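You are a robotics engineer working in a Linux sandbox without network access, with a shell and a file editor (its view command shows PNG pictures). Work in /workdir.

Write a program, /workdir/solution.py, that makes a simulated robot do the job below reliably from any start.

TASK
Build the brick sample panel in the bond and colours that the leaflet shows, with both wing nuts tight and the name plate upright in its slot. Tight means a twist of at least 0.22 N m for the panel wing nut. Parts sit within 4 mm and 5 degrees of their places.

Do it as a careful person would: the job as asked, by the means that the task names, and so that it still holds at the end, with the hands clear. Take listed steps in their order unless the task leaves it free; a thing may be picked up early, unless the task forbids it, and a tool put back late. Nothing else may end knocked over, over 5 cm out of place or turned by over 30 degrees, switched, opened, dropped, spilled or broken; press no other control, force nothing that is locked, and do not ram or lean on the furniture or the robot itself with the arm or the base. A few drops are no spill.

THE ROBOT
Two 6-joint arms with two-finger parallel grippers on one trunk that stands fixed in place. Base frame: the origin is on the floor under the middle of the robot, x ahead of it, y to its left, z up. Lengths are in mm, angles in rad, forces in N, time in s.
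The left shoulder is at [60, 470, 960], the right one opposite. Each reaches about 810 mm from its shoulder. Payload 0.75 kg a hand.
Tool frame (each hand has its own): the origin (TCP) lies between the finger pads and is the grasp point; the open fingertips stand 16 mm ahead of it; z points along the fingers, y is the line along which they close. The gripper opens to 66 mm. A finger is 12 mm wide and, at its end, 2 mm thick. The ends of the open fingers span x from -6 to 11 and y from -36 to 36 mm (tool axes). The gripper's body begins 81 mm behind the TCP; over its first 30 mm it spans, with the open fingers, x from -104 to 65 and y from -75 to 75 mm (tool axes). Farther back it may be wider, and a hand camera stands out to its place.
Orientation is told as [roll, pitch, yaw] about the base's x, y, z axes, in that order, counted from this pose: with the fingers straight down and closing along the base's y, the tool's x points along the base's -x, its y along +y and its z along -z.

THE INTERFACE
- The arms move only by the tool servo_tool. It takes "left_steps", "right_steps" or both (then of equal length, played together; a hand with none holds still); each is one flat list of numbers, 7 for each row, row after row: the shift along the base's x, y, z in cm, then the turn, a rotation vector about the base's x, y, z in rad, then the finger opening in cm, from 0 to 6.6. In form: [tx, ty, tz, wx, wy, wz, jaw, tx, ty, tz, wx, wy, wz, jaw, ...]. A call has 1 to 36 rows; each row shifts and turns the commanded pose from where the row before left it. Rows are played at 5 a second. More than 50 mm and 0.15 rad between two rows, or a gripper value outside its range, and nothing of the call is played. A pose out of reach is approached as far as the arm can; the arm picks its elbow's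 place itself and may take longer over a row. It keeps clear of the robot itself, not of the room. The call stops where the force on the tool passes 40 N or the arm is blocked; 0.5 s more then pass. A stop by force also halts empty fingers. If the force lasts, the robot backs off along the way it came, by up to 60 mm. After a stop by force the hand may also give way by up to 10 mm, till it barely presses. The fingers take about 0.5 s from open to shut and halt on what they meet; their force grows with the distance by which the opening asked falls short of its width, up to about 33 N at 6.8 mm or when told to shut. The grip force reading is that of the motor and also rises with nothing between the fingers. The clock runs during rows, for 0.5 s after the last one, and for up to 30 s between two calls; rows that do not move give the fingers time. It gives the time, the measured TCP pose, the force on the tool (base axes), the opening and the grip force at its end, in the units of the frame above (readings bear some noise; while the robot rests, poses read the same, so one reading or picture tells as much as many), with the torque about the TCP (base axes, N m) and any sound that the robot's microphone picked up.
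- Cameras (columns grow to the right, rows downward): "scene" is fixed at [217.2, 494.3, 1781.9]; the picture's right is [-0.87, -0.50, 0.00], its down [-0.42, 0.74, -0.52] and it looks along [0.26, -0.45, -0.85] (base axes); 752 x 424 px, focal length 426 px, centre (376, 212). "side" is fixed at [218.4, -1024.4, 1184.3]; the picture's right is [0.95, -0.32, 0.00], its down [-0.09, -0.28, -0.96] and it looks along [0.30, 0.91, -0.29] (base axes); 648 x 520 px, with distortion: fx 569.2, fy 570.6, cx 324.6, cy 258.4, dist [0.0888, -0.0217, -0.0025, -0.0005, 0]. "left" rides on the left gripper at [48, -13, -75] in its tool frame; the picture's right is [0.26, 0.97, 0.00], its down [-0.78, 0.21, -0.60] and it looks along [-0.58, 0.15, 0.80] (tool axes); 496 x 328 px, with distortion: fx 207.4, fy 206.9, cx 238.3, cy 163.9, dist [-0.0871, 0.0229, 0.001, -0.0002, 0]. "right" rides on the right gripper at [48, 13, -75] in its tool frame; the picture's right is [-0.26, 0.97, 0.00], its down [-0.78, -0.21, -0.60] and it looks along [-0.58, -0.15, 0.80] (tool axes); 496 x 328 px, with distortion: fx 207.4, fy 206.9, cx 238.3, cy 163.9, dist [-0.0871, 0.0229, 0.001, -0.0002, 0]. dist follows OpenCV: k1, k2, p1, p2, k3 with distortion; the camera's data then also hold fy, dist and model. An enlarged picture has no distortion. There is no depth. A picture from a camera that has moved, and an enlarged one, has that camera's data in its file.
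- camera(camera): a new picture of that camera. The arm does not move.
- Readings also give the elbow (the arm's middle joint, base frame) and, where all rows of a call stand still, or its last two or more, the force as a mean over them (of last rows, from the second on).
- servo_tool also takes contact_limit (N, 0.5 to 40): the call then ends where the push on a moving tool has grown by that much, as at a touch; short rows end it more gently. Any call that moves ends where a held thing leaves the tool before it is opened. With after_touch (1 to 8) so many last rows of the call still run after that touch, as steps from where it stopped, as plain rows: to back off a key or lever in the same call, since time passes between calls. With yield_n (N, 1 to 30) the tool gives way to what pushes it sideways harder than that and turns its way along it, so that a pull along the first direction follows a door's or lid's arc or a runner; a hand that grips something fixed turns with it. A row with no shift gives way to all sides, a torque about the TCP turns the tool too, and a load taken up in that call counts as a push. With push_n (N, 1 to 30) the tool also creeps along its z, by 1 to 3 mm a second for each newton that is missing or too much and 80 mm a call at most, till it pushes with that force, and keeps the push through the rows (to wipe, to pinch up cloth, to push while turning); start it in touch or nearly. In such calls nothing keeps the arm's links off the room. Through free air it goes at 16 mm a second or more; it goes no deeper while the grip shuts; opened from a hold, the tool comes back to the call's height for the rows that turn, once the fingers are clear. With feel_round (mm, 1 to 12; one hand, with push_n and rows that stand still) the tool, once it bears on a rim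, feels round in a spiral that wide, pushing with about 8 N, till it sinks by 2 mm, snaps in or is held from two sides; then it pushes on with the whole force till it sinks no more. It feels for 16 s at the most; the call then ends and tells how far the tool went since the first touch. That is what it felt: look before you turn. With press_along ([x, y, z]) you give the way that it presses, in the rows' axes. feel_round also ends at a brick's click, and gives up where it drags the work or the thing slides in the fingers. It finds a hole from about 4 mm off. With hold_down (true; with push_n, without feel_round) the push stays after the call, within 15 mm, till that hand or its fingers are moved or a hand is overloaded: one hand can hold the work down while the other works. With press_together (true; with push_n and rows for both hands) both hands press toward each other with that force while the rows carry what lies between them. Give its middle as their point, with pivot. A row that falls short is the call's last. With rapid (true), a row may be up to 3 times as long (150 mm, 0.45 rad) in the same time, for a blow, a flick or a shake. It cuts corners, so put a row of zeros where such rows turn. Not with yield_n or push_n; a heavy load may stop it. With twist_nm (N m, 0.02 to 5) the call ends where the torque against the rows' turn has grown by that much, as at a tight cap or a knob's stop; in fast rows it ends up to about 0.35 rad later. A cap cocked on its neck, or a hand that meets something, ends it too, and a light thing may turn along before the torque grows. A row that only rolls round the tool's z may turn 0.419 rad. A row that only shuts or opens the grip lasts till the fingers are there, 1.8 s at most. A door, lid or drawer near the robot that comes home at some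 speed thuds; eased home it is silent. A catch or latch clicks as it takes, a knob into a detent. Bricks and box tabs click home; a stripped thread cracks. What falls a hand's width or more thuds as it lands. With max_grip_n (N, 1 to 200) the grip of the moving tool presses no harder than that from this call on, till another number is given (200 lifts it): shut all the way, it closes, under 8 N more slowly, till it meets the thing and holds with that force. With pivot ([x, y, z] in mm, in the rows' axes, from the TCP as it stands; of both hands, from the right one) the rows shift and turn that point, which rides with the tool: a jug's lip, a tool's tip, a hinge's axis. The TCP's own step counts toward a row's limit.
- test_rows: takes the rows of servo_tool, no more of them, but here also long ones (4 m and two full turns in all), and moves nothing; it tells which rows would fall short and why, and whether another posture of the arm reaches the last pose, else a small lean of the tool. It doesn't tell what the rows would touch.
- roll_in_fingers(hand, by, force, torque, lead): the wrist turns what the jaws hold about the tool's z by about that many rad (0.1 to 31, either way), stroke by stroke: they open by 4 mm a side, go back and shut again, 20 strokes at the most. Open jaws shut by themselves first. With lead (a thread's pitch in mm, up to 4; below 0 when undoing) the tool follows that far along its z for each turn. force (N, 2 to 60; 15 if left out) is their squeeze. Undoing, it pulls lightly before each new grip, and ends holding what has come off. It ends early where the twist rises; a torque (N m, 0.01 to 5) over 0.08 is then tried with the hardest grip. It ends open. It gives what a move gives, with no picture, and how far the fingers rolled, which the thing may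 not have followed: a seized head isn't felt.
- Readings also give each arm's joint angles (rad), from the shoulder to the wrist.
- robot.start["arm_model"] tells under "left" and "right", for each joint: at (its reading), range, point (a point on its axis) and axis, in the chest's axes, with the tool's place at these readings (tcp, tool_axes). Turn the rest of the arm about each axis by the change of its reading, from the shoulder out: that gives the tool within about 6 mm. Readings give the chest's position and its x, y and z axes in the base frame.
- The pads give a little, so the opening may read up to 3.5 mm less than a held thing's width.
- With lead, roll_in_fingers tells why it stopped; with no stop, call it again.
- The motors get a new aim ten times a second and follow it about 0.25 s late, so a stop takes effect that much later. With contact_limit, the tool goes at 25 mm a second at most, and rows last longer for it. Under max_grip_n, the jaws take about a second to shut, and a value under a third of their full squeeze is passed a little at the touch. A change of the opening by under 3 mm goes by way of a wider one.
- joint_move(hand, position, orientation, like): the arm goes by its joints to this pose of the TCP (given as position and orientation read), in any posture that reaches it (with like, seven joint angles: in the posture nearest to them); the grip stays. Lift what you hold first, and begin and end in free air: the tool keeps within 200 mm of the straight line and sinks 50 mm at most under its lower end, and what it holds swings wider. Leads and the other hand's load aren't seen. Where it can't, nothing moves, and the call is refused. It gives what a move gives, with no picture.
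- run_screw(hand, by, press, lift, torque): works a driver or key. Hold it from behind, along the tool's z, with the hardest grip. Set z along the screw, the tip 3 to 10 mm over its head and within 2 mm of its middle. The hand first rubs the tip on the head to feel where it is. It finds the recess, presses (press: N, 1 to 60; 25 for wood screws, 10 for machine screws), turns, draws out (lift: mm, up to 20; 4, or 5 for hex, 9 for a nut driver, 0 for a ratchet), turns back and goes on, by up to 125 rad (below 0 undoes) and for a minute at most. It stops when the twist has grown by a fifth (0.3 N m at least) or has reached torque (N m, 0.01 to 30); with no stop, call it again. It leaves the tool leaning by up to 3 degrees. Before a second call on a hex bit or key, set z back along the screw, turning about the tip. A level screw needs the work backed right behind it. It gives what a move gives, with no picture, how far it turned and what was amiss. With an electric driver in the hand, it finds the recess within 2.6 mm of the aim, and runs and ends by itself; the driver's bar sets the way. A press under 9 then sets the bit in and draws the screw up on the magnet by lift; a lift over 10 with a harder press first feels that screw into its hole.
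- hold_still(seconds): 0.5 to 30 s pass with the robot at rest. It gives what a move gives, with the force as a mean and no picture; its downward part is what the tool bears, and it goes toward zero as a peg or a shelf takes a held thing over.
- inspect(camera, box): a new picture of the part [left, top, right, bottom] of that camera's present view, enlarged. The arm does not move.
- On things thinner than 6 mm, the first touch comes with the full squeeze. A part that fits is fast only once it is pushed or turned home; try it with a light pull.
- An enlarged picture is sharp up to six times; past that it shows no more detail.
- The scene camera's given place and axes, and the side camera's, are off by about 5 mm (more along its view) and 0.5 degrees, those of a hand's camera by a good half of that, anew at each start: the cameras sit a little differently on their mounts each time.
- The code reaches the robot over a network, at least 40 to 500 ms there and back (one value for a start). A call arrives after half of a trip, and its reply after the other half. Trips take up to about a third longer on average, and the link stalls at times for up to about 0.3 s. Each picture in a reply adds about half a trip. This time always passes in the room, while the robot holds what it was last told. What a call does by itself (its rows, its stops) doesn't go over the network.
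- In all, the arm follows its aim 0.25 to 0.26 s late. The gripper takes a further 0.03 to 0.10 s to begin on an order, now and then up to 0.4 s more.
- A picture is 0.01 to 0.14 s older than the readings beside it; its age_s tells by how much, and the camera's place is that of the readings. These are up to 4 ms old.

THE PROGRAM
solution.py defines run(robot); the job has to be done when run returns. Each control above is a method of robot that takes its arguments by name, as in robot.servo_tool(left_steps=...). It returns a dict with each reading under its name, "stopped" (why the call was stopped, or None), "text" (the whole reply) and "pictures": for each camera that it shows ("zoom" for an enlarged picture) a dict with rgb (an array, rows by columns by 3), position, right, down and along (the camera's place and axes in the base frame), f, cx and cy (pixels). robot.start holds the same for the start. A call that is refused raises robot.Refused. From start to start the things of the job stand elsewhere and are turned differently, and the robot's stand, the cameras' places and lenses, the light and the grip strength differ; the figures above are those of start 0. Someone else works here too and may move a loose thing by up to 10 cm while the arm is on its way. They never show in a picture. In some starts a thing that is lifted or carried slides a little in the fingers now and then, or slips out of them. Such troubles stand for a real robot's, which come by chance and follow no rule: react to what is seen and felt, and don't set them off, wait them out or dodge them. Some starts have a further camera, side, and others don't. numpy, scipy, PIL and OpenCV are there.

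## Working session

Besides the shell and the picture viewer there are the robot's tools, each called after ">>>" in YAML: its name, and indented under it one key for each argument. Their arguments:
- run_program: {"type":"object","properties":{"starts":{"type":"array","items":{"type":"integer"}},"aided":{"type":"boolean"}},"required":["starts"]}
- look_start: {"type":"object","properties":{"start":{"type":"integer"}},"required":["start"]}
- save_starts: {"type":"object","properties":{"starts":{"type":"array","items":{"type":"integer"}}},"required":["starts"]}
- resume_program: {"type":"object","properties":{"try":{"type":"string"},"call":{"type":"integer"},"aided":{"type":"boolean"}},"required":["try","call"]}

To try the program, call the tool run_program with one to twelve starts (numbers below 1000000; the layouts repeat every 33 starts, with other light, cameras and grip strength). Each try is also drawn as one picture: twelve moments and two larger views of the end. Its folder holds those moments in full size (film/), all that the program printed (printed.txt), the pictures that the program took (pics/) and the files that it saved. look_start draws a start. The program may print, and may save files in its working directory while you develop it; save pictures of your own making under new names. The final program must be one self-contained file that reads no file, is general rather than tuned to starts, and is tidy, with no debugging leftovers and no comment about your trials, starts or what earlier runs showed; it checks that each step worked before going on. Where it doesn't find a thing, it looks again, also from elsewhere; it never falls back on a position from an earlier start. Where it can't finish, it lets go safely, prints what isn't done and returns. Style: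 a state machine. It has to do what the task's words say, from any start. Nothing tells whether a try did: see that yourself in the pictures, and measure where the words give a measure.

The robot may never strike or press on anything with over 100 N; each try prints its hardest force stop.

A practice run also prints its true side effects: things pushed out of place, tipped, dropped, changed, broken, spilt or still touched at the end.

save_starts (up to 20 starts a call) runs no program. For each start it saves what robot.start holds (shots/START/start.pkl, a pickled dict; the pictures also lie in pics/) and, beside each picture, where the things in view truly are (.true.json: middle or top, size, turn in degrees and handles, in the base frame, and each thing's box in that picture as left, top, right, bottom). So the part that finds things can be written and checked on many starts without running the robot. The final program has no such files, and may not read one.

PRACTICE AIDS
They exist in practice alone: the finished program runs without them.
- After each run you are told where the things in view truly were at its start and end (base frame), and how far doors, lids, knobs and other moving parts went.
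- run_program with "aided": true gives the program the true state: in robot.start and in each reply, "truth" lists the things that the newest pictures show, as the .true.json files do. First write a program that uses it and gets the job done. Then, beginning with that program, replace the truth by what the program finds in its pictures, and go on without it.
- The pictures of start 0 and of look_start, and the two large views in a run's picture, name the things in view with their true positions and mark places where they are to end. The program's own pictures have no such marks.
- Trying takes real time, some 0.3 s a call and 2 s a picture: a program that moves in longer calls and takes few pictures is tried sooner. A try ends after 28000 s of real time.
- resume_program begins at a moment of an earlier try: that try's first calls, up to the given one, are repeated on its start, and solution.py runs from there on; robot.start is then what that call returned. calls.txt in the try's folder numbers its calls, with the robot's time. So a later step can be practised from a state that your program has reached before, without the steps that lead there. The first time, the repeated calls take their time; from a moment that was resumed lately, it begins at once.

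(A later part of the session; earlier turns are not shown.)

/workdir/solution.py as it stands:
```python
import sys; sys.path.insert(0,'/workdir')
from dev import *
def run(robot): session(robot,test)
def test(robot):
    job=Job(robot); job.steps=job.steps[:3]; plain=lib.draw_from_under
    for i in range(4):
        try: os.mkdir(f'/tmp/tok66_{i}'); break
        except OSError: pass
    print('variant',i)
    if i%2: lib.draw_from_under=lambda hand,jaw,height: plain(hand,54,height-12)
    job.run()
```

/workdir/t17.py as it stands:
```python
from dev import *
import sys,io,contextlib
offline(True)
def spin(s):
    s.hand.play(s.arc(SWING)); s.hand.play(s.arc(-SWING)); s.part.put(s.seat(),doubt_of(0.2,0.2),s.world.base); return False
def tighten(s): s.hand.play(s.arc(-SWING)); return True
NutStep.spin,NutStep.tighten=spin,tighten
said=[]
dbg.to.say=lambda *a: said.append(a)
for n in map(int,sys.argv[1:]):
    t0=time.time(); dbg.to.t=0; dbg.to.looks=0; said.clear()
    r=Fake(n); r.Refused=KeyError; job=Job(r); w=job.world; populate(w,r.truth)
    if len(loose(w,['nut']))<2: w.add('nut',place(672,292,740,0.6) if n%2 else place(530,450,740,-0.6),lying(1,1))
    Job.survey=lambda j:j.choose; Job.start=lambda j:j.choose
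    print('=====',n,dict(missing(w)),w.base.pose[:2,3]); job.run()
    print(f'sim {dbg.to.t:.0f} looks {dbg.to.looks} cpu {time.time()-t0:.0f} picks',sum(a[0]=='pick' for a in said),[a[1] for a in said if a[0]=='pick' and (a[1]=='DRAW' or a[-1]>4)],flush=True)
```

```bash
cd /workdir && python3 build.py solution.py && wc -l solution.py && head -60 solution.py && (time OMP_NUM_THREADS=1 python3 t17.py 4 8 2>&1 | tail -30)
```

```text
3610 lines; too long: []
3609 solution.py
"""Builds the brick sample panel: four courses of slips between joint rails, the name plate and two wing nuts.

One Kalman filter holds the errors of both arms, of the cameras and of every part's pose; each picture is matched
against the edges of simple solid models and corrects all of them at once. The job itself is the state machine Job.
Lengths are in mm and angles in rad. Poses are 4 x 4 matrices. A part's frame has y along its length and z up,
with the origin in the middle of its underside.
"""

import collections
import functools
import itertools
import math

import cv2
import numpy as np
from scipy.ndimage import gaussian_filter1d
from scipy.optimize import differential_evolution
from scipy.sparse.csgraph import dijkstra
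from scipy.spatial import ConvexHull
from scipy.spatial.distance import cdist
from scipy.spatial.transform import Rotation


# Geometry and the arms' kinematics

DEG = np.pi / 180
EX, EY, EZ = np.eye(3)
SIDE = {'left': 1, 'right': -1}
DOWN = np.diag([-1.0, 1.0, -1.0])
FLANGE = np.array([[0.0, 0.0, 1.0], [0.0, 1.0, 0.0], [-1.0, 0.0, 0.0]])
UPPER_ARM = np.hypot(60, 300)
UPPER_ARM_SKEW = np.arctan2(60, 300)
FOREARM = 300.0
WRIST_TO_TCP = 200.0
JOINT_LOW = {1: np.array([-3.0, -1.75, 0.5, -2.95, 0.17, -2.95]), -1: np.array([-3.0, -1.75, 0.5, -2.95, -1.75, -2.95])}
JOINT_HIGH = {1: np.array([3.0, 1.19, 3.0, 2.95, 2.1, 2.95]), -1: np.array([3.0, 1.19, 3.0, 2.95, -0.17, 2.95])}


def rx(a):
    c, s = math.cos(a), math.sin(a)
    return np.array([[1.0, 0, 0], [0, c, -s], [0, s, c]])


def ry(a):
    c, s = math.cos(a), math.sin(a)
    return np.array([[c, 0, s], [0, 1, 0], [-s, 0, c]])


def rz(a):
    c, s = math.cos(a), math.sin(a)
    return np.array([[c, -s, 0], [s, c, 0], [0, 0, 1]])


def rotation(vector):
    return cv2.Rodrigues(np.array(vector, float))[0]


def rotation_vector(R):
    return Rotation.from_matrix(R).as_rotvec()

===== 4 {} [670. -60.]
sim 644 looks 192 cpu 11 picks 21 ['half red', 'DRAW', 'plate']
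===== 8 {} [620. -10.]
sim 625 looks 192 cpu 11 picks 20 ['half red']
real	0m22.630s
user	0m21.215s
sys	0m1.374s
```

>>> run_program:
  starts: [28,29,30,31]

```text
start 28: the program ran to its end; ended at 2085 s after 1102 calls; force stops 0; side effects: none; picture: runs/067_start28/film.png
truly, at the start (base frame, mm): brick slip middle [363.0, 344.0, 768.0], turned -97.0 degrees; brick slip middle [413.0, -356.0, 768.0], turned -84.0 degrees; joint rail middle [343.0, -31.0, 746.0], turned -87.0 degrees; half brick slip middle [533.0, 322.0, 768.0], turned -82.0 degrees; brick slip middle [356.0, -408.0, 768.0], turned -95.0 degrees; half brick slip middle [710.0, 309.0, 768.0], turned -61.0 degrees; joint rail middle [419.0, -11.0, 746.0], turned -89.0 degrees; brick slip middle [485.0, 335.0, 768.0], turned -91.0 degrees; brick slip middle [482.0, -381.0, 768.0], turned -88.0 degrees; joint rail middle [464.0, -10.0, 746.0], turned -90.0 degrees; half brick slip middle [529.0, -328.0, 768.0], turned -93.0 degrees; brick slip middle [449.0, 340.0, 768.0], turned -90.0 degrees; half brick slip middle [612.0, -386.0, 768.0], turned -60.0 degrees; joint rail middle [512.0, -11.0, 746.0], turned -89.0 degrees; name plate middle [640.0, 325.0, 768.0], turned -90.0 degrees; panel wing nut middle [597.0, -481.0, 751.0], turned -55.0 degrees
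truly, at the end (base frame, mm): brick slip middle [620.0, 93.0, 782.0], turned -90.0 degrees; brick slip middle [620.0, -113.0, 782.0], turned -90.0 degrees; joint rail middle [620.0, -11.0, 814.0], turned -90.0 degrees; half brick slip middle [620.0, 144.0, 845.0], turned -90.0 degrees; brick slip middle [620.0, -9.0, 845.0], turned -90.0 degrees; half brick slip middle [620.0, -164.0, 845.0], turned -90.0 degrees; joint rail middle [620.0, -10.0, 877.0], turned -90.0 degrees; brick slip middle [621.0, 93.0, 908.0], turned -90.0 degrees; brick slip middle [620.0, -113.0, 908.0], turned -90.0 degrees; joint rail middle [620.0, -11.0, 940.0], turned -90.0 degrees; half brick slip middle [620.0, 144.0, 971.0], turned -90.0 degrees; brick slip middle [621.0, -11.0, 971.0], turned -90.0 degrees; half brick slip middle [621.0, -164.0, 971.0], turned -90.0 degrees; joint rail middle [621.0, -10.0, 1002.0], turned -90.0 degrees; name plate middle [573.0, -11.0, 768.0], turned -90.0 degrees; panel wing nut middle [620.0, -219.0, 1017.0], turned 102.0 degrees
Trouble: the half red has left the fingers
Trouble: the name plate does not go into its slot
Trouble: the name plate does not go into its slot
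Trouble: the name plate does not go into its slot

start 29: the program ran to its end; ended at 1530 s after 793 calls; force stops 0; side effects: none; picture: runs/067_start29/film.png
truly, at the start (base frame, mm): brick slip middle [343.0, 331.0, 768.0], turned -83.0 degrees; brick slip middle [419.0, -386.0, 768.0], turned -81.0 degrees; joint rail middle [343.0, -33.0, 746.0], turned -92.0 degrees; half brick slip middle [525.0, 315.0, 768.0], turned -90.0 degrees; brick slip middle [342.0, -373.0, 768.0], turned -89.0 degrees; half brick slip middle [607.0, 364.0, 768.0], turned -88.0 degrees; joint rail middle [412.0, -32.0, 746.0], turned -88.0 degrees; brick slip middle [480.0, 365.0, 768.0], turned -85.0 degrees; brick slip middle [470.0, -365.0, 768.0], turned -90.0 degrees; joint rail middle [464.0, -10.0, 746.0], turned -90.0 degrees; half brick slip middle [540.0, -320.0, 768.0], turned -87.0 degrees; brick slip middle [406.0, 385.0, 768.0], turned -85.0 degrees; half brick slip middle [602.0, -383.0, 768.0], turned -80.0 degrees; joint rail middle [540.0, 18.0, 746.0], turned -91.0 degrees; name plate middle [640.0, 325.0, 768.0], turned -90.0 degrees; panel wing nut middle [513.0, -419.0, 751.0], turned -108.0 degrees
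truly, at the end (base frame, mm): brick slip middle [620.0, 93.0, 782.0], turned -90.0 degrees; brick slip middle [620.0, -113.0, 908.0], turned -90.0 degrees; joint rail middle [620.0, -10.0, 814.0], turned -90.0 degrees; half brick slip middle [620.0, -164.0, 845.0], turned -90.0 degrees; brick slip middle [621.0, -9.0, 845.0], turned -90.0 degrees; half brick slip middle [620.0, 144.0, 845.0], turned -90.0 degrees; joint rail middle [620.0, -11.0, 877.0], turned -90.0 degrees; brick slip middle [620.0, 93.0, 908.0], turned -90.0 degrees; brick slip middle [620.0, -113.0, 782.0], turned -90.0 degrees; joint rail middle [620.0, -10.0, 940.0], turned -90.0 degrees; half brick slip middle [621.0, 144.0, 971.0], turned -90.0 degrees; brick slip middle [621.0, -10.0, 971.0], turned -90.0 degrees; half brick slip middle [621.0, -164.0, 971.0], turned -90.0 degrees; joint rail middle [621.0, -11.0, 1003.0], turned -90.0 degrees; name plate middle [572.0, -11.0, 768.0], turned -90.0 degrees; panel wing nut middle [620.0, -219.0, 1017.0], turned -171.0 degrees
Trouble: the nut is not where it was

start 30: the program ran to its end; ended at 1558 s after 814 calls; force stops 0; side effects: none; picture: runs/067_start30/film.png
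truly, at the start (base frame, mm): brick slip middle [361.0, 366.0, 768.0], turned -79.0 degrees; brick slip middle [427.0, -381.0, 768.0], turned -89.0 degrees; joint rail middle [339.0, -29.0, 746.0], turned -89.0 degrees; half brick slip middle [525.0, 315.0, 768.0], turned -90.0 degrees; brick slip middle [381.0, -422.0, 768.0], turned -91.0 degrees; half brick slip middle [562.0, 317.0, 768.0], turned -91.0 degrees; joint rail middle [394.0, -21.0, 746.0], turned -91.0 degrees; brick slip middle [477.0, 366.0, 768.0], turned -98.0 degrees; brick slip middle [476.0, -364.0, 768.0], turned -94.0 degrees; joint rail middle [463.0, -12.0, 746.0], turned -91.0 degrees; half brick slip middle [535.0, -342.0, 768.0], turned -92.0 degrees; brick slip middle [418.0, 338.0, 768.0], turned -92.0 degrees; half brick slip middle [580.0, -335.0, 768.0], turned -90.0 degrees; joint rail middle [545.0, -45.0, 746.0], turned -91.0 degrees; name plate middle [640.0, 325.0, 768.0], turned -90.0 degrees; panel wing nut middle [573.0, -460.0, 751.0], turned -105.0 degrees
truly, at the end (base frame, mm): brick slip middle [621.0, 93.0, 908.0], turned -90.0 degrees; brick slip middle [621.0, -113.0, 908.0], turned -90.0 degrees; joint rail middle [620.0, -11.0, 814.0], turned -90.0 degrees; half brick slip middle [620.0, -164.0, 845.0], turned -90.0 degrees; brick slip middle [620.0, -10.0, 845.0], turned -90.0 degrees; half brick slip middle [620.0, 144.0, 845.0], turned -90.0 degrees; joint rail middle [620.0, -11.0, 877.0], turned -90.0 degrees; brick slip middle [620.0, 93.0, 782.0], turned -90.0 degrees; brick slip middle [620.0, -113.0, 782.0], turned -90.0 degrees; joint rail middle [620.0, -10.0, 940.0], turned -90.0 degrees; half brick slip middle [621.0, 144.0, 971.0], turned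 -90.0 degrees; brick slip middle [621.0, -9.0, 971.0], turned -90.0 degrees; half brick slip middle [620.0, -164.0, 971.0], turned -90.0 degrees; joint rail middle [621.0, -10.0, 1003.0], turned -90.0 degrees; name plate middle [572.0, -11.0, 768.0], turned -90.0 degrees; panel wing nut middle [620.0, -219.0, 1017.0], turned -174.0 degrees

start 31: the program ran to its end; ended at 889 s after 556 calls; force stops 0; side effects: panel rail is still touched; picture: runs/067_start31/film.png
truly, at the start (base frame, mm): brick slip middle [339.0, 337.0, 768.0], turned -96.0 degrees; brick slip middle [408.0, -414.0, 768.0], turned -87.0 degrees; joint rail middle [335.0, -10.0, 746.0], turned -89.0 degrees; half brick slip middle [538.0, 314.0, 768.0], turned -94.0 degrees; brick slip middle [325.0, -367.0, 768.0], turned -90.0 degrees; half brick slip middle [599.0, 297.0, 768.0], turned -87.0 degrees; joint rail middle [407.0, -33.0, 746.0], turned -91.0 degrees; brick slip middle [468.0, 336.0, 768.0], turned -83.0 degrees; brick slip middle [479.0, -379.0, 768.0], turned -91.0 degrees; joint rail middle [462.0, -8.0, 746.0], turned -91.0 degrees; half brick slip middle [532.0, -321.0, 768.0], turned -93.0 degrees; brick slip middle [416.0, 363.0, 768.0], turned -93.0 degrees; half brick slip middle [589.0, -322.0, 768.0], turned -93.0 degrees; joint rail middle [519.0, -18.0, 746.0], turned -92.0 degrees; name plate middle [640.0, 325.0, 768.0], turned -90.0 degrees; panel wing nut middle [573.0, -463.0, 751.0], turned -104.0 degrees
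truly, at the end (base frame, mm): brick slip middle [619.0, 93.0, 908.0], turned -90.0 degrees; brick slip middle [620.0, -113.0, 908.0], turned -90.0 degrees; joint rail middle [620.0, -10.0, 814.0], turned -90.0 degrees; half brick slip middle [620.0, 144.0, 845.0], turned -90.0 degrees; brick slip middle [620.0, -9.0, 845.0], turned -90.0 degrees; half brick slip middle [620.0, -164.0, 845.0], turned -90.0 degrees; joint rail middle [620.0, -10.0, 877.0], turned -90.0 degrees; brick slip middle [620.0, 93.0, 782.0], turned -90.0 degrees; brick slip middle [620.0, -113.0, 782.0], turned -90.0 degrees; joint rail middle [620.0, -10.0, 940.0], turned -90.0 degrees; half brick slip middle [621.0, 144.0, 971.0], turned -90.0 degrees; brick slip middle [621.0, -10.0, 971.0], turned -90.0 degrees; half brick slip middle [620.0, -164.0, 971.0], turned -90.0 degrees; joint rail middle [334.0, -344.0, 1009.0], turned 151.0 degrees; name plate middle [640.0, 325.0, 768.0], turned -90.0 degrees; panel wing nut middle [573.0, -463.0, 751.0], turned -104.0 degrees
Trouble: no full buff is found
Trouble: the left hand cannot reach a pose
Trouble: the left hand cannot reach a pose
Trouble: the left hand cannot reach a pose
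Trouble: the left hand cannot reach a pose
Trouble: the left hand cannot reach a pose
Trouble: the left hand cannot reach a pose
Trouble: the left hand cannot reach a pose
Trouble: the left hand cannot reach a pose
Trouble: the left hand cannot reach a pose
Not done: the rail on course 4
Not done: the name plate
Not done: the right wing nut
Not done: the left wing nut
```

```bash
cd /workdir && ls runs/067_start31 && cat runs/067_start31/printed.txt && tail -60 runs/067_start31/calls.txt | cut -c1-220 && cat src/72_rails.py
```

```text
calls.txt
film
film.png
pics
printed.txt
solution.py
Trouble: no full buff is found
Trouble: the left hand cannot reach a pose
Trouble: the left hand cannot reach a pose
Trouble: the left hand cannot reach a pose
Trouble: the left hand cannot reach a pose
Trouble: the left hand cannot reach a pose
Trouble: the left hand cannot reach a pose
Trouble: the left hand cannot reach a pose
Trouble: the left hand cannot reach a pose
Trouble: the left hand cannot reach a pose
Not done: the rail on course 4
Not done: the name plate
Not done: the right wing nut
Not done: the left wing nut
497 811.3 s servo_tool
498 812.7 s servo_tool
499 814.4 s servo_tool
500 816.2 s servo_tool
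501 817.6 s servo_tool
502 817.7 s inspect
503 818.0 s camera
504 822.5 s servo_tool
505 822.6 s camera
506 824.2 s servo_tool
507 824.3 s camera
508 825.3 s servo_tool
509 826.5 s servo_tool
510 827.5 s servo_tool
511 829.0 s servo_tool
512 831.1 s servo_tool
513 834.0 s servo_tool
514 835.0 s hold_still
515 835.1 s inspect
516 835.3 s camera
517 836.6 s servo_tool
518 837.5 s servo_tool
519 839.1 s servo_tool
520 839.2 s camera
521 840.5 s servo_tool
522 840.6 s inspect
523 840.8 s camera
524 843.0 s servo_tool
525 844.7 s servo_tool
526 846.5 s servo_tool
527 847.9 s servo_tool
528 847.9 s inspect
529 848.2 s camera
530 848.5 s inspect
531 852.4 s servo_tool
532 852.5 s camera
533 853.8 s servo_tool
534 853.8 s camera
535 855.4 s servo_tool
536 856.4 s servo_tool
537 857.3 s servo_tool
538 859.3 s servo_tool
539 866.4 s servo_tool
540 868.1 s servo_tool
541 869.2 s hold_still
542 870.2 s hold_still
543 871.4 s servo_tool
544 871.5 s camera
545 871.7 s camera
546 871.9 s inspect
547 873.2 s servo_tool
548 873.3 s camera
549 874.4 s servo_tool
550 875.8 s servo_tool
551 875.8 s camera
552 876.9 s servo_tool
553 877.9 s servo_tool
554 882.1 s servo_tool
555 887.6 s servo_tool
556 888.6 s hold_still
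# Threading a rail. One hand lifts it from the table, the other takes it over from the front, with
# a level tool, sets one hole after the other on its rod and lets it down.
RAIL_HEIGHT=WEB+2*LIP
HOLES=np.array([[0,ROD_Y,LIP],[0,-ROD_Y,LIP]])
ROD_TIPS=np.array([[0,ROD_Y,ROD_TOP],[0,-ROD_Y,ROD_TOP]])
def rail_grips(hand,places):
    """Grips from above, at these distances from the middle toward the hand's side."""
    return [top_grip(RAIL_HEIGHT,RAIL_HEIGHT-1-5.4*np.sin(tilt),-hand.side*tilt,-hand.side*camera_side,along*hand.side)
        for along in places for tilt in np.array([30,40,45,20,10])*DEG for camera_side in (1,-1)]
def front_grip(hand,depth):
    return tool_with(pointing(-20*DEG*hand.side,np.pi/2,hand.side*np.pi/2),FINGERTIP,np.array([depth-RAIL_WIDTH/2,-2*hand.side,RAIL_HEIGHT/2]))
def over_rods(base,offsets):
    """A rail's pose when its left and right holes lie at these offsets from the rods' tips."""
    left,right=ROD_TIPS+offsets; y=unit(left-right)
    return base.pose@tool_with(axes(EZ-y*y[2],y),HOLES[0],left)
def hole_offsets(base,rail): return apply(inverse(base.pose)@rail.pose,HOLES)-ROD_TIPS
def stirring(attempt):
    """Level shifts along a spiral out and back, wider at each attempt, that help a hole down the tip of its rod."""
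    parts=np.linspace(0,1,19)[1:] if attempt else []
    return [(1.5+0.5*attempt)*np.sin(np.pi*part)*rz(6*np.pi*part+attempt)[0] for part in parts]
def swaying(attempt):
    """Shifts to both sides and back, wider at each attempt, that pass the second hole slowly over the tip of its rod."""
    parts=np.linspace(0,1,29)[1:] if attempt else []
    return [min(3.5+attempt,7)*np.sin(np.pi*(2*part+attempt))*EX for part in parts]
def thread(hand,seat,deep):
    """Puts the held rail on the rods, the far hole first, and lets it drop on its seat; deep tells of a grip over its whole width."""
    world,rail,watcher=hand.world,hand.held,hand.other; far=int(hand.side>0); tips=apply(world.base.pose,ROD_TIPS)
    def offsets(at_far,at_near): return np.outer(np.roll([at_far,at_near],far),EZ)
    def at(offsets): return over_rods(world.base,offsets)@inverse(held)
    def look(both):
        world.look(watcher.name,tips[far],130)
        if both: world.look('scene',tips[1-far],150)
        dbg.say('holes',hole_offsets(world.base,rail))
    def feel(aim,shifts,both):
        hand.move(*(at(aim+shift) for shift in (0,*shifts)),step=4,turn=0.02,touch=True)
        rail.loosen(doubt_of(0.3,(1,0.4,0.2))); look(both)
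        return hole_offsets(world.base,rail)
    held=rail.local; lowest=(inverse(world.base.pose)@seat())[2,3]+LIP-ROD_TOP+(40 if deep else 13)
    watch(watcher,tips,tips[far]+[-150,70*watcher.side,70],room_needed(hand,[hand.pose]+[shifted(at(offsets(10,24)),[x,0,0]) for x in (0,-60,-120)]))
    hand.travel(at(offsets(25,39))); rail.loosen(pad_doubt(inverse(held),1.5,1))
    for _ in range(2):
        look(True); held=rail.local; hand.settle(at(offsets(6,20)),apply(held,HOLES),0.8,3)
    aim=offsets(-7,9)
    for attempt in range(6):
        seen=feel(aim,stirring(attempt),False)[far]
        if seen[2]<-3.5: break
        aim-=seen*[0.5,0.5,0]+(aim[:,2].mean()>max(lowest,-12))*offsets(2,4)
    else: raise Trouble('the first hole of the rail does not go on its rod')
    aim=np.maximum(offsets(-12,-9),lowest)
    for attempt in range(6):
        seen=feel(aim,[np.outer(np.arange(2)!=far,shift) for shift in swaying(attempt)],True)
        if seen[:,2].max()<-3.5: break
        aim[1-far,0]-=0.3*seen[1-far,0]; aim[:,2]=np.maximum(aim[:,2]-np.clip(4+seen[far,2]/3,-3,3),lowest-2)
    else: raise Trouble('the second hole of the rail does not go on its rod')
    height=let_down(hand,at(offsets(lowest,lowest))); dbg.true(rail)
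    let_go(hand,seat(),doubt_of((1,1,3),(0.6,2,0.2)),world.base)
    draw_from_under(hand,48 if deep else 19,height-(10 if deep else 5))
def let_down(hand,target):
    """Lowers the rail along the rods and gives the tool's height. Where the rail rubs and lags, the hand eases off, gives way and goes on."""
    hand.move(target,step=12,touch=True)
    for tries_left in range(5,-1,-1):
        lag=hand.pose[2,3]-target[2,3]; dbg.state(hand,'low')
        if lag<7: return target[2,3]+max(0,lag)/2
        eased=frame(target[:3,:3],hand.pose[:3,3]+np.multiply(hand.reading('force'),[0.07,0.07,0]))
        hand.move(eased,eased,shifted(eased,-min(lag,40*tries_left)*EZ),step=6,touch=True)
    return hand.pose[2,3]
def draw_from_under(hand,jaw,height):
    """Opens the fingers and draws the lower one, which bears the rail till the end, out at a height where it cannot drag a slip along."""
    hand.send([hand.aim]*4,np.linspace(18,jaw,4)); here=shifted(hand.pose,(height-hand.pose[2,3])*EZ)
    hand.load=MASS['rail']; caught=hand.move(back(here,28),back(here,50),step=7,touch=True); hand.load=0.
    for aside in (0,-15,15,0):
        if caught: caught=hand.move(shifted(back(hand.pose,40),[0,aside,3]),step=12,touch=True)

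class RailStep(Step):
    def __init__(self,world,course,slips):
        super().__init__(world,'rail',f'the rail on course {course+1}'); self.slips=self.below=slips
        self.z,self.deep=course_floor(course)+SLIP_HEIGHT-LIP,course<len(COURSES)-1
    def seat(self): return self.world.base.pose@place(0,0,self.z)
    def focus(self): return self.seat()[:3,3],RAIL_LENGTH
    def fetch(self):
        self.hand=self.world.hands['right' if self.seat()[1,3]<0 else 'left']; giver=self.hand.other
        rail,grips=min(self.stock(),key=lambda rail:rail.pose[0,3]),rail_grips(giver,[40])
        for _ in range(2): draw_near(giver,rail,grips)
        self.part=fetch(giver,[rail],grips,lambda hand:rail_grips(hand,[0,25,50,70]))
        hand_over(giver,place(480,20*self.hand.side,960),front_grip(self.hand,RAIL_WIDTH+2 if self.deep else 11))
    def fit(self): thread(self.hand,self.seat,self.deep)
    def find(self):
        """A rail that is not seen well on its seat is sought along the rods, on which it may stick with either lip up."""
        self.look(); dbg.true(self.part,'fitted'); dbg.say('rel',self.misfit()[0],self.misfit()[1]/DEG,self.part.match)
        if self.part.match>0.42 and self.sits(*self.misfit()): return
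        world,seat,doubt=self.world,self.seat(),doubt_of((0.7,0.7,2.5),(0.5,2,0.1)); self.look_again()
        poses=[seat@frame(ry(tilt*DEG),(-0.11*tilt,0,z)) for z in np.arange(7,ROD_TOP-self.z,6) for tilt in (-12,12)]
        views={name:world.picture(name,seat[:3,3]+60*EZ,RAIL_LENGTH) for name in ('scene',self.hand.other.name)}
        self.part.put(seat,doubt/2,world.base); world.locate(self.part,[seat]+poses,doubt,{**views,self.hand.name:world.picture(self.hand.name)})
        dbg.true(self.part,'sought'); dbg.say('rel again',self.misfit()[0],self.misfit()[1]/DEG,self.part.match)
        if self.part.match<0.3: self.forget()
    def mend(self):
        """Pushes the slips under the rail upright, and then frees the rail by a push on its higher lip."""
        for step in self.slips:
            nudge(step.hand,apply(step.seat(),[[-SLIP_THICK/2-distance,0,42] for distance in (34,26,1-self.mends)]),[step.part,self.part])
        self.look_again(); lip=apply(self.part.pose,[np.sign(self.part.pose[2,0])*(RAIL_WIDTH/2-1)+2,0,RAIL_HEIGHT])
        nudge(self.hand,lip+np.outer((32,20,-5-3*self.mends),EZ),[self.part]+[step.part for step in self.slips])
        self.part.put(self.seat(),doubt_of((1,1,3),(0.6,2,0.2)),self.world.base)
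```

View /workdir/runs/067_start31/film.png

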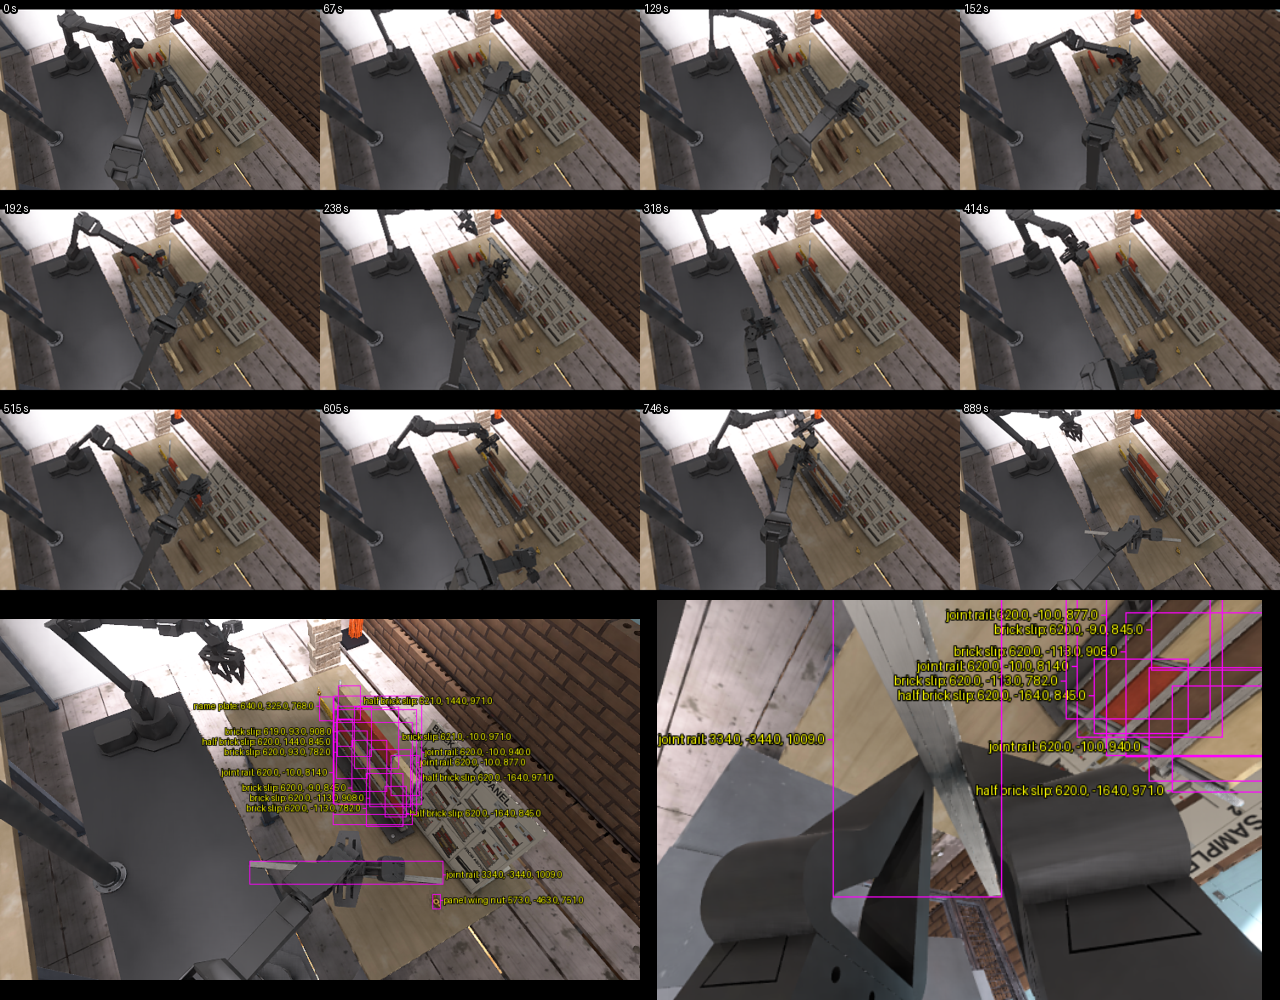

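```bash
cd /workdir && cat src/60_moves.py src/68_step.py src/80_job.py
```

```text
# Poses and looks that the skills share
def pointing(azimuth,lean,roll=0.):
    """The tool's axes when it leans from straight down toward an azimuth; without roll it closes level, its camera below."""
    return rz(azimuth)@ry(-lean)@DOWN@rz(roll)
def tool_with(R,local,point):
    """The tool pose with axes R that has this point of the tool's frame at a point of the base frame."""
    return frame(R,point-R@np.array(local,float))
def back(T,distance): return T@frame(p=-distance*EZ)
FINGERTIP=np.array([(TIP_X0+TIP_X1)/2,0,TIP_Z])
def shows(hand,T,points):
    """How badly a shut hand at tool pose T sees these points: the share that is hidden or near the picture's rim."""
    lens,eye=hand.world.lenses[hand.name],T@hand.camera.local
    around=(np.reshape(points,(-1,1,3))+np.vstack([10*np.eye(3),-10*np.eye(3)])).reshape(-1,3); rays=around-eye[:3,3]
    scene=[(finger.shape,T) for finger in hand.fingers]+[(body.shape,body.pose) for body in hand.world.things]
    hidden=cast(scene,eye[:3,3],rays)[0]<1-40/norm(rays)
    return np.mean(hidden|~lens.inside(lens.project(eye,around),20))
def viewpoint(hand,points,wish,keep_off,care=1):
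    """A clear tool pose with the camera near the place wish and with a free view of these points; care weighs the view more."""
    random,options,rated,room=np.random.default_rng(2),[],[],hand.clearance(0)
    for _ in range(600*care):
        eye=wish+random.normal(0,random.uniform(5,60),3); sight=unit(np.reshape(points,(-1,3)).mean(0)-eye)
        R=pointing(np.arctan2(sight[1],sight[0])+random.normal(0,0.5),np.arccos(-sight[2])+random.normal(0,0.5),random.normal(0,0.5)+random.choice([0,1.57,-1.57]))
        T=tool_with(R,hand.camera.local[:3,3],eye)
        q=hand.joints_for(T) if (R@hand.camera.local[:3,2])@sight>0.8 else None
        if q is not None: options.append((norm(eye-wish)/50+0.5*np.abs(q-hand.q).max()+2*max(0,0.35-q[4]),len(options),T,q))
    for cost,_,T,q in sorted(options):
        if rated and cost>min(rated)[0]: break
        cost+=6*care*shows(hand,T,points)
        if (not rated or cost<min(rated)[0]) and room(q)>25 and not in_the_way(hand,keep_off,q): rated.append((cost,len(rated),T))
    if not rated: raise Trouble(f'the {hand.name} hand finds no place to look from')
    return min(rated)[2]
def azimuth_to(hand,point):
    d=point-shoulder(hand.side); return np.arctan2(d[1],d[0])
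def middle_of(thing): return apply(thing.pose,thing.shape.middle)
def home(hand): return frame(pointing(-0.5*hand.side,0.3,-hand.side*np.pi/2+0.5*hand.side),[330,350*hand.side,1030])
def parked(hand):
    """A pose in which the arm hides none of the table from the scene camera."""
    return frame(pointing(-0.8*hand.side,1.,0.6*hand.side),[185,170*hand.side,1035])
def at_home(hand): return norm(hand.pose[:3,3]-home(hand)[:3,3])<20
def in_the_way(hand,postures,q=None):
    own=hand.filling()(hand.q if q is None else q)
    return any(room_between(own,balls)<30 for balls in postures)
def room_needed(hand,poses,bare=False): return [hand.filling(None,bare)(q) for q in map(hand.joints_for,poses) if q is not None]
def make_room(hand,poses):
    """Sends the other hand home if it is near these poses."""
    if in_the_way(hand.other,room_needed(hand,poses)): hand.other.travel(home(hand.other))
def nudge(hand,points,touched):
    """The tip of the shut fingers comes by two points in free air, pushes on to a third and goes back."""
    toward=azimuth_to(hand,points[2])
    for azimuth,lean in itertools.product((0.4*toward,0.75*toward,toward),(62,72,52,80)):
        far,near,pushed=[tool_with(pointing(azimuth,lean*DEG),FINGERTIP,point) for point in points]
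        if hand.room_at([back(far,50),back(far,30),near,pushed],0,touched,0.3)>2:
            dbg.say('nudge',hand.name,azimuth,lean); make_room(hand,[far,back(far,80)]); hand.travel(back(far,30),0); hand.world.look(hand.name)
            hand.settle(near,tolerance=1.2,tries=3); hand.move(pushed,step=4,touch=True); dbg.state(hand,'pushed'); dbg.say('miss',apply(hand.pose,FINGERTIP)-points[2])
            return hand.move(near,back(far,50),step=12,touch=True)
    raise Trouble(f'the {touched[0].kind} cannot be reached for a push')
def relieve(hand):
    """Where the shoulder cannot lift its load, the wrist swings that toward the robot till it can, and the shoulder rises."""
    qs=[hand.q]
    while hand.overloaded(qs[-1],0.6) and len(qs)<18:
        wanted=shifted(chain(hand.side,qs[-1])[0]@hand.held.local,[-12,0,2])
        qs.append(hand.without_shoulder(qs[-1],wanted,(120,10,120)))
    if len(qs)>1 and not hand.overloaded(qs[-1]):
        if not at_home(hand.other): hand.other.travel(home(hand.other))
        hand.play(qs[1:]+[qs[-1]-[0,lift,0,0,0,0] for lift in np.linspace(0.02,0.25,10)],touch=True); dbg.state(hand,'relieved'); dbg.say(np.array(qs[-1]),gravity(hand.side,qs[-1],hand.load)[1])
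def watch(hand,points,wish,keep_off):
    """Brings a hand's camera near the place wish, with a free view of these points, unless it is as good as there."""
    if norm(hand.camera.pose[:3,3]-wish)>100 or hand.jaw or shows(hand,hand.pose,points)>0.15 or in_the_way(hand,keep_off):
        hand.travel(viewpoint(hand,points,wish,keep_off),0)
# What all steps of the job have in common
class Step:
    """A part is fetched, fitted and checked; one that does not sit right is mended."""
    def __init__(self,world,kind,name):
        self.world,self.kind,self.name=world,kind,name
        self.hand=self.part=None; self.mends=self.troubles=self.fits_left=0; self.below,self.thuds=[],np.inf
    def stock(self):
        things=loose(self.world,[self.kind])
        if not things: raise Trouble(f'no {self.kind} is found')
        return things
    def look(self):
        """Looks at the part's place with the other hand's camera, enlarged, and with the own; the better match counts."""
        self.world.look(self.hand.other.name,*self.focus()); match=self.part.match or 0
        self.world.look(self.hand.name); self.part.match=max(match,self.part.match or 0)
    def look_again(self):
        """Looks at the fitted part from another side."""
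        watcher,middle=self.hand.other,self.focus()[0]
        watcher.travel(viewpoint(watcher,middle,middle+[-200,70*watcher.side,90],[]),0)
        self.part.loosen(doubt_of(3,(2,8,2))); self.look()
    def find(self):
        """Looks for the fitted part. One that is not seen near its place, or only faintly after a thud, is forgotten."""
        least_match=0.5 if self.world.thuds>self.thuds else 0.3
        self.look(); dbg.true(self.part,'fitted'); dbg.say('rel',self.misfit()[0],self.misfit()[1]/DEG,self.part.match)
        if self.part.match<least_match or not self.sits(*self.misfit()): self.look_again(); dbg.say('rel again',self.misfit()[0],self.misfit()[1]/DEG,self.part.match)
        if self.part.match<least_match: self.forget()
    def check(self):
        self.find()
        return self.sits(*self.misfit())
    def sits(self,shift,turn): return norm(shift)<3.5 and norm(turn)<4*DEG
    def forget(self):
        self.world.things.remove(self.part)
        raise Trouble(f'{self.name} is not in its place')
    def misfit(self):
        """How far the middle of the part is from its place, and how far the part is turned."""
        seat=self.seat(); turn=difference(seat,self.part.pose)[3:]
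        return middle_of(self.part)-apply(seat,self.part.shape.middle),turn
    def passable(self):
        """Whether the part is within the job's limits, though it did not pass the stricter check."""
        shift,turn=self.misfit()
        return norm(shift)<4.5 and norm(turn)<5.5*DEG
    def mend(self): """Without a remedy of its own, a step is only checked again."""
# The job as a state machine
def panel_steps(world):
    for course,kinds in enumerate(COURSES):
        slips=[SlipStep(world,course,number) for number in range(len(kinds))]
        yield from slips+[RailStep(world,course,slips)]

class Job:
    """Each state is a method that returns the next state. A trouble, a refused call or an error leads to recover."""
    def __init__(self,robot):
        self.world=world=World(robot); self.troubles=0
        self.steps=[*panel_steps(world),PlateStep(world),NutStep(world,'right'),NutStep(world,'left')]
    @property
    def step(self): return self.steps[0]
    def run(self):
        state=self.start
        while state is not None:
            try: dbg.say('STATE',state.__name__,self.steps and self.step.name); state=state()
            except Exception as trouble:
                print(f'Trouble: {trouble}'); dbg.trouble(self); state=self.after_trouble(state)
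        for step in self.steps: print(f'Not done: {step.name}')
    def after_trouble(self,state):
        if state in (self.give_up,self.finish): return self.finish if state==self.give_up else None
        self.troubles+=1; self.step.troubles+=1
        return self.recover if self.step.troubles<=7 and self.troubles<=24 else self.give_up
    def start(self):
        for hand in self.world.hands.values():
            self.world.learn(hand.name,self.world.lenses[hand.name],hand.fingers); hand.take_over()
        return self.survey
    def survey(self):
        Survey(self.world).run()
        return self.choose
    def choose(self):
        if not self.steps: return self.finish
        part=self.step.part
        if part not in self.world.things: return self.review if self.step.below else self.fetch
        return self.check if part.parent is self.world.base else self.fit if part.parent is self.step.hand else self.fetch
    def review(self):
        """Before a rail goes on, looks whether its slips still stand, and takes up again the step of one that does not."""
        self.world.look('scene',*self.step.focus()); dbg.say('review',*[step.part.match for step in self.step.below])
        doubtful=[step for step in self.step.below if step.part.match is not None and step.part.match<0.18]
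        self.step.below=[]; self.steps[:0]=doubtful
        return self.choose
    def fetch(self):
        self.step.fits_left=0; self.step.fetch(); self.step.fits_left=3
        return self.fit
    def fit(self):
        self.step.fits_left-=1; self.step.fit()
        return self.check
    def check(self):
        if not self.step.check():
            if self.step.mends<3: return self.mend
            if not self.step.passable(): return self.give_up
        self.steps.pop(0); dbg.mark(self.world)
        return self.choose
    def mend(self):
        self.step.mends+=1; self.step.mend()
        return self.check
    def recover(self):
        """Keeps a part that is still held for fitting, for another try; else clears the hands and looks over the table."""
        for hand in self.world.hands.values(): drop_lost(hand); relieve(hand)
        step=self.step
        if step.part in self.world.things and (step.part.parent is self.world.base or step.part.parent is step.hand and step.fits_left>0): return self.choose
        for hand in self.world.hands.values(): clear(hand)
        return self.survey
    def give_up(self):
        for hand in self.world.hands.values(): drop_lost(hand); relieve(hand); clear(hand)
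        return self.finish
    def finish(self):
        for hand in self.world.hands.values(): hand.travel(home(hand))
        return None

def drop_lost(hand):
    """Forgets a thing that has left the fingers."""
    if hand.has_lost(): hand.world.things.remove(hand.held); hand.load=0.; hand.grip(10)
def clear(hand):
    """Leaves a hand empty, a little back from where it was and with its wrist bent the usual way."""
    if hand.held is not None: put_down(hand)
    elif hand.jaw==0 and hand.gap>1.5: hand.grip(hand.gap+14)
    if hand.clearance()(hand.q)<10: hand.move(back(hand.pose,40),step=15,touch=True)
    bend_wrist(hand,1,None)
def run(robot): Job(robot).run()
```

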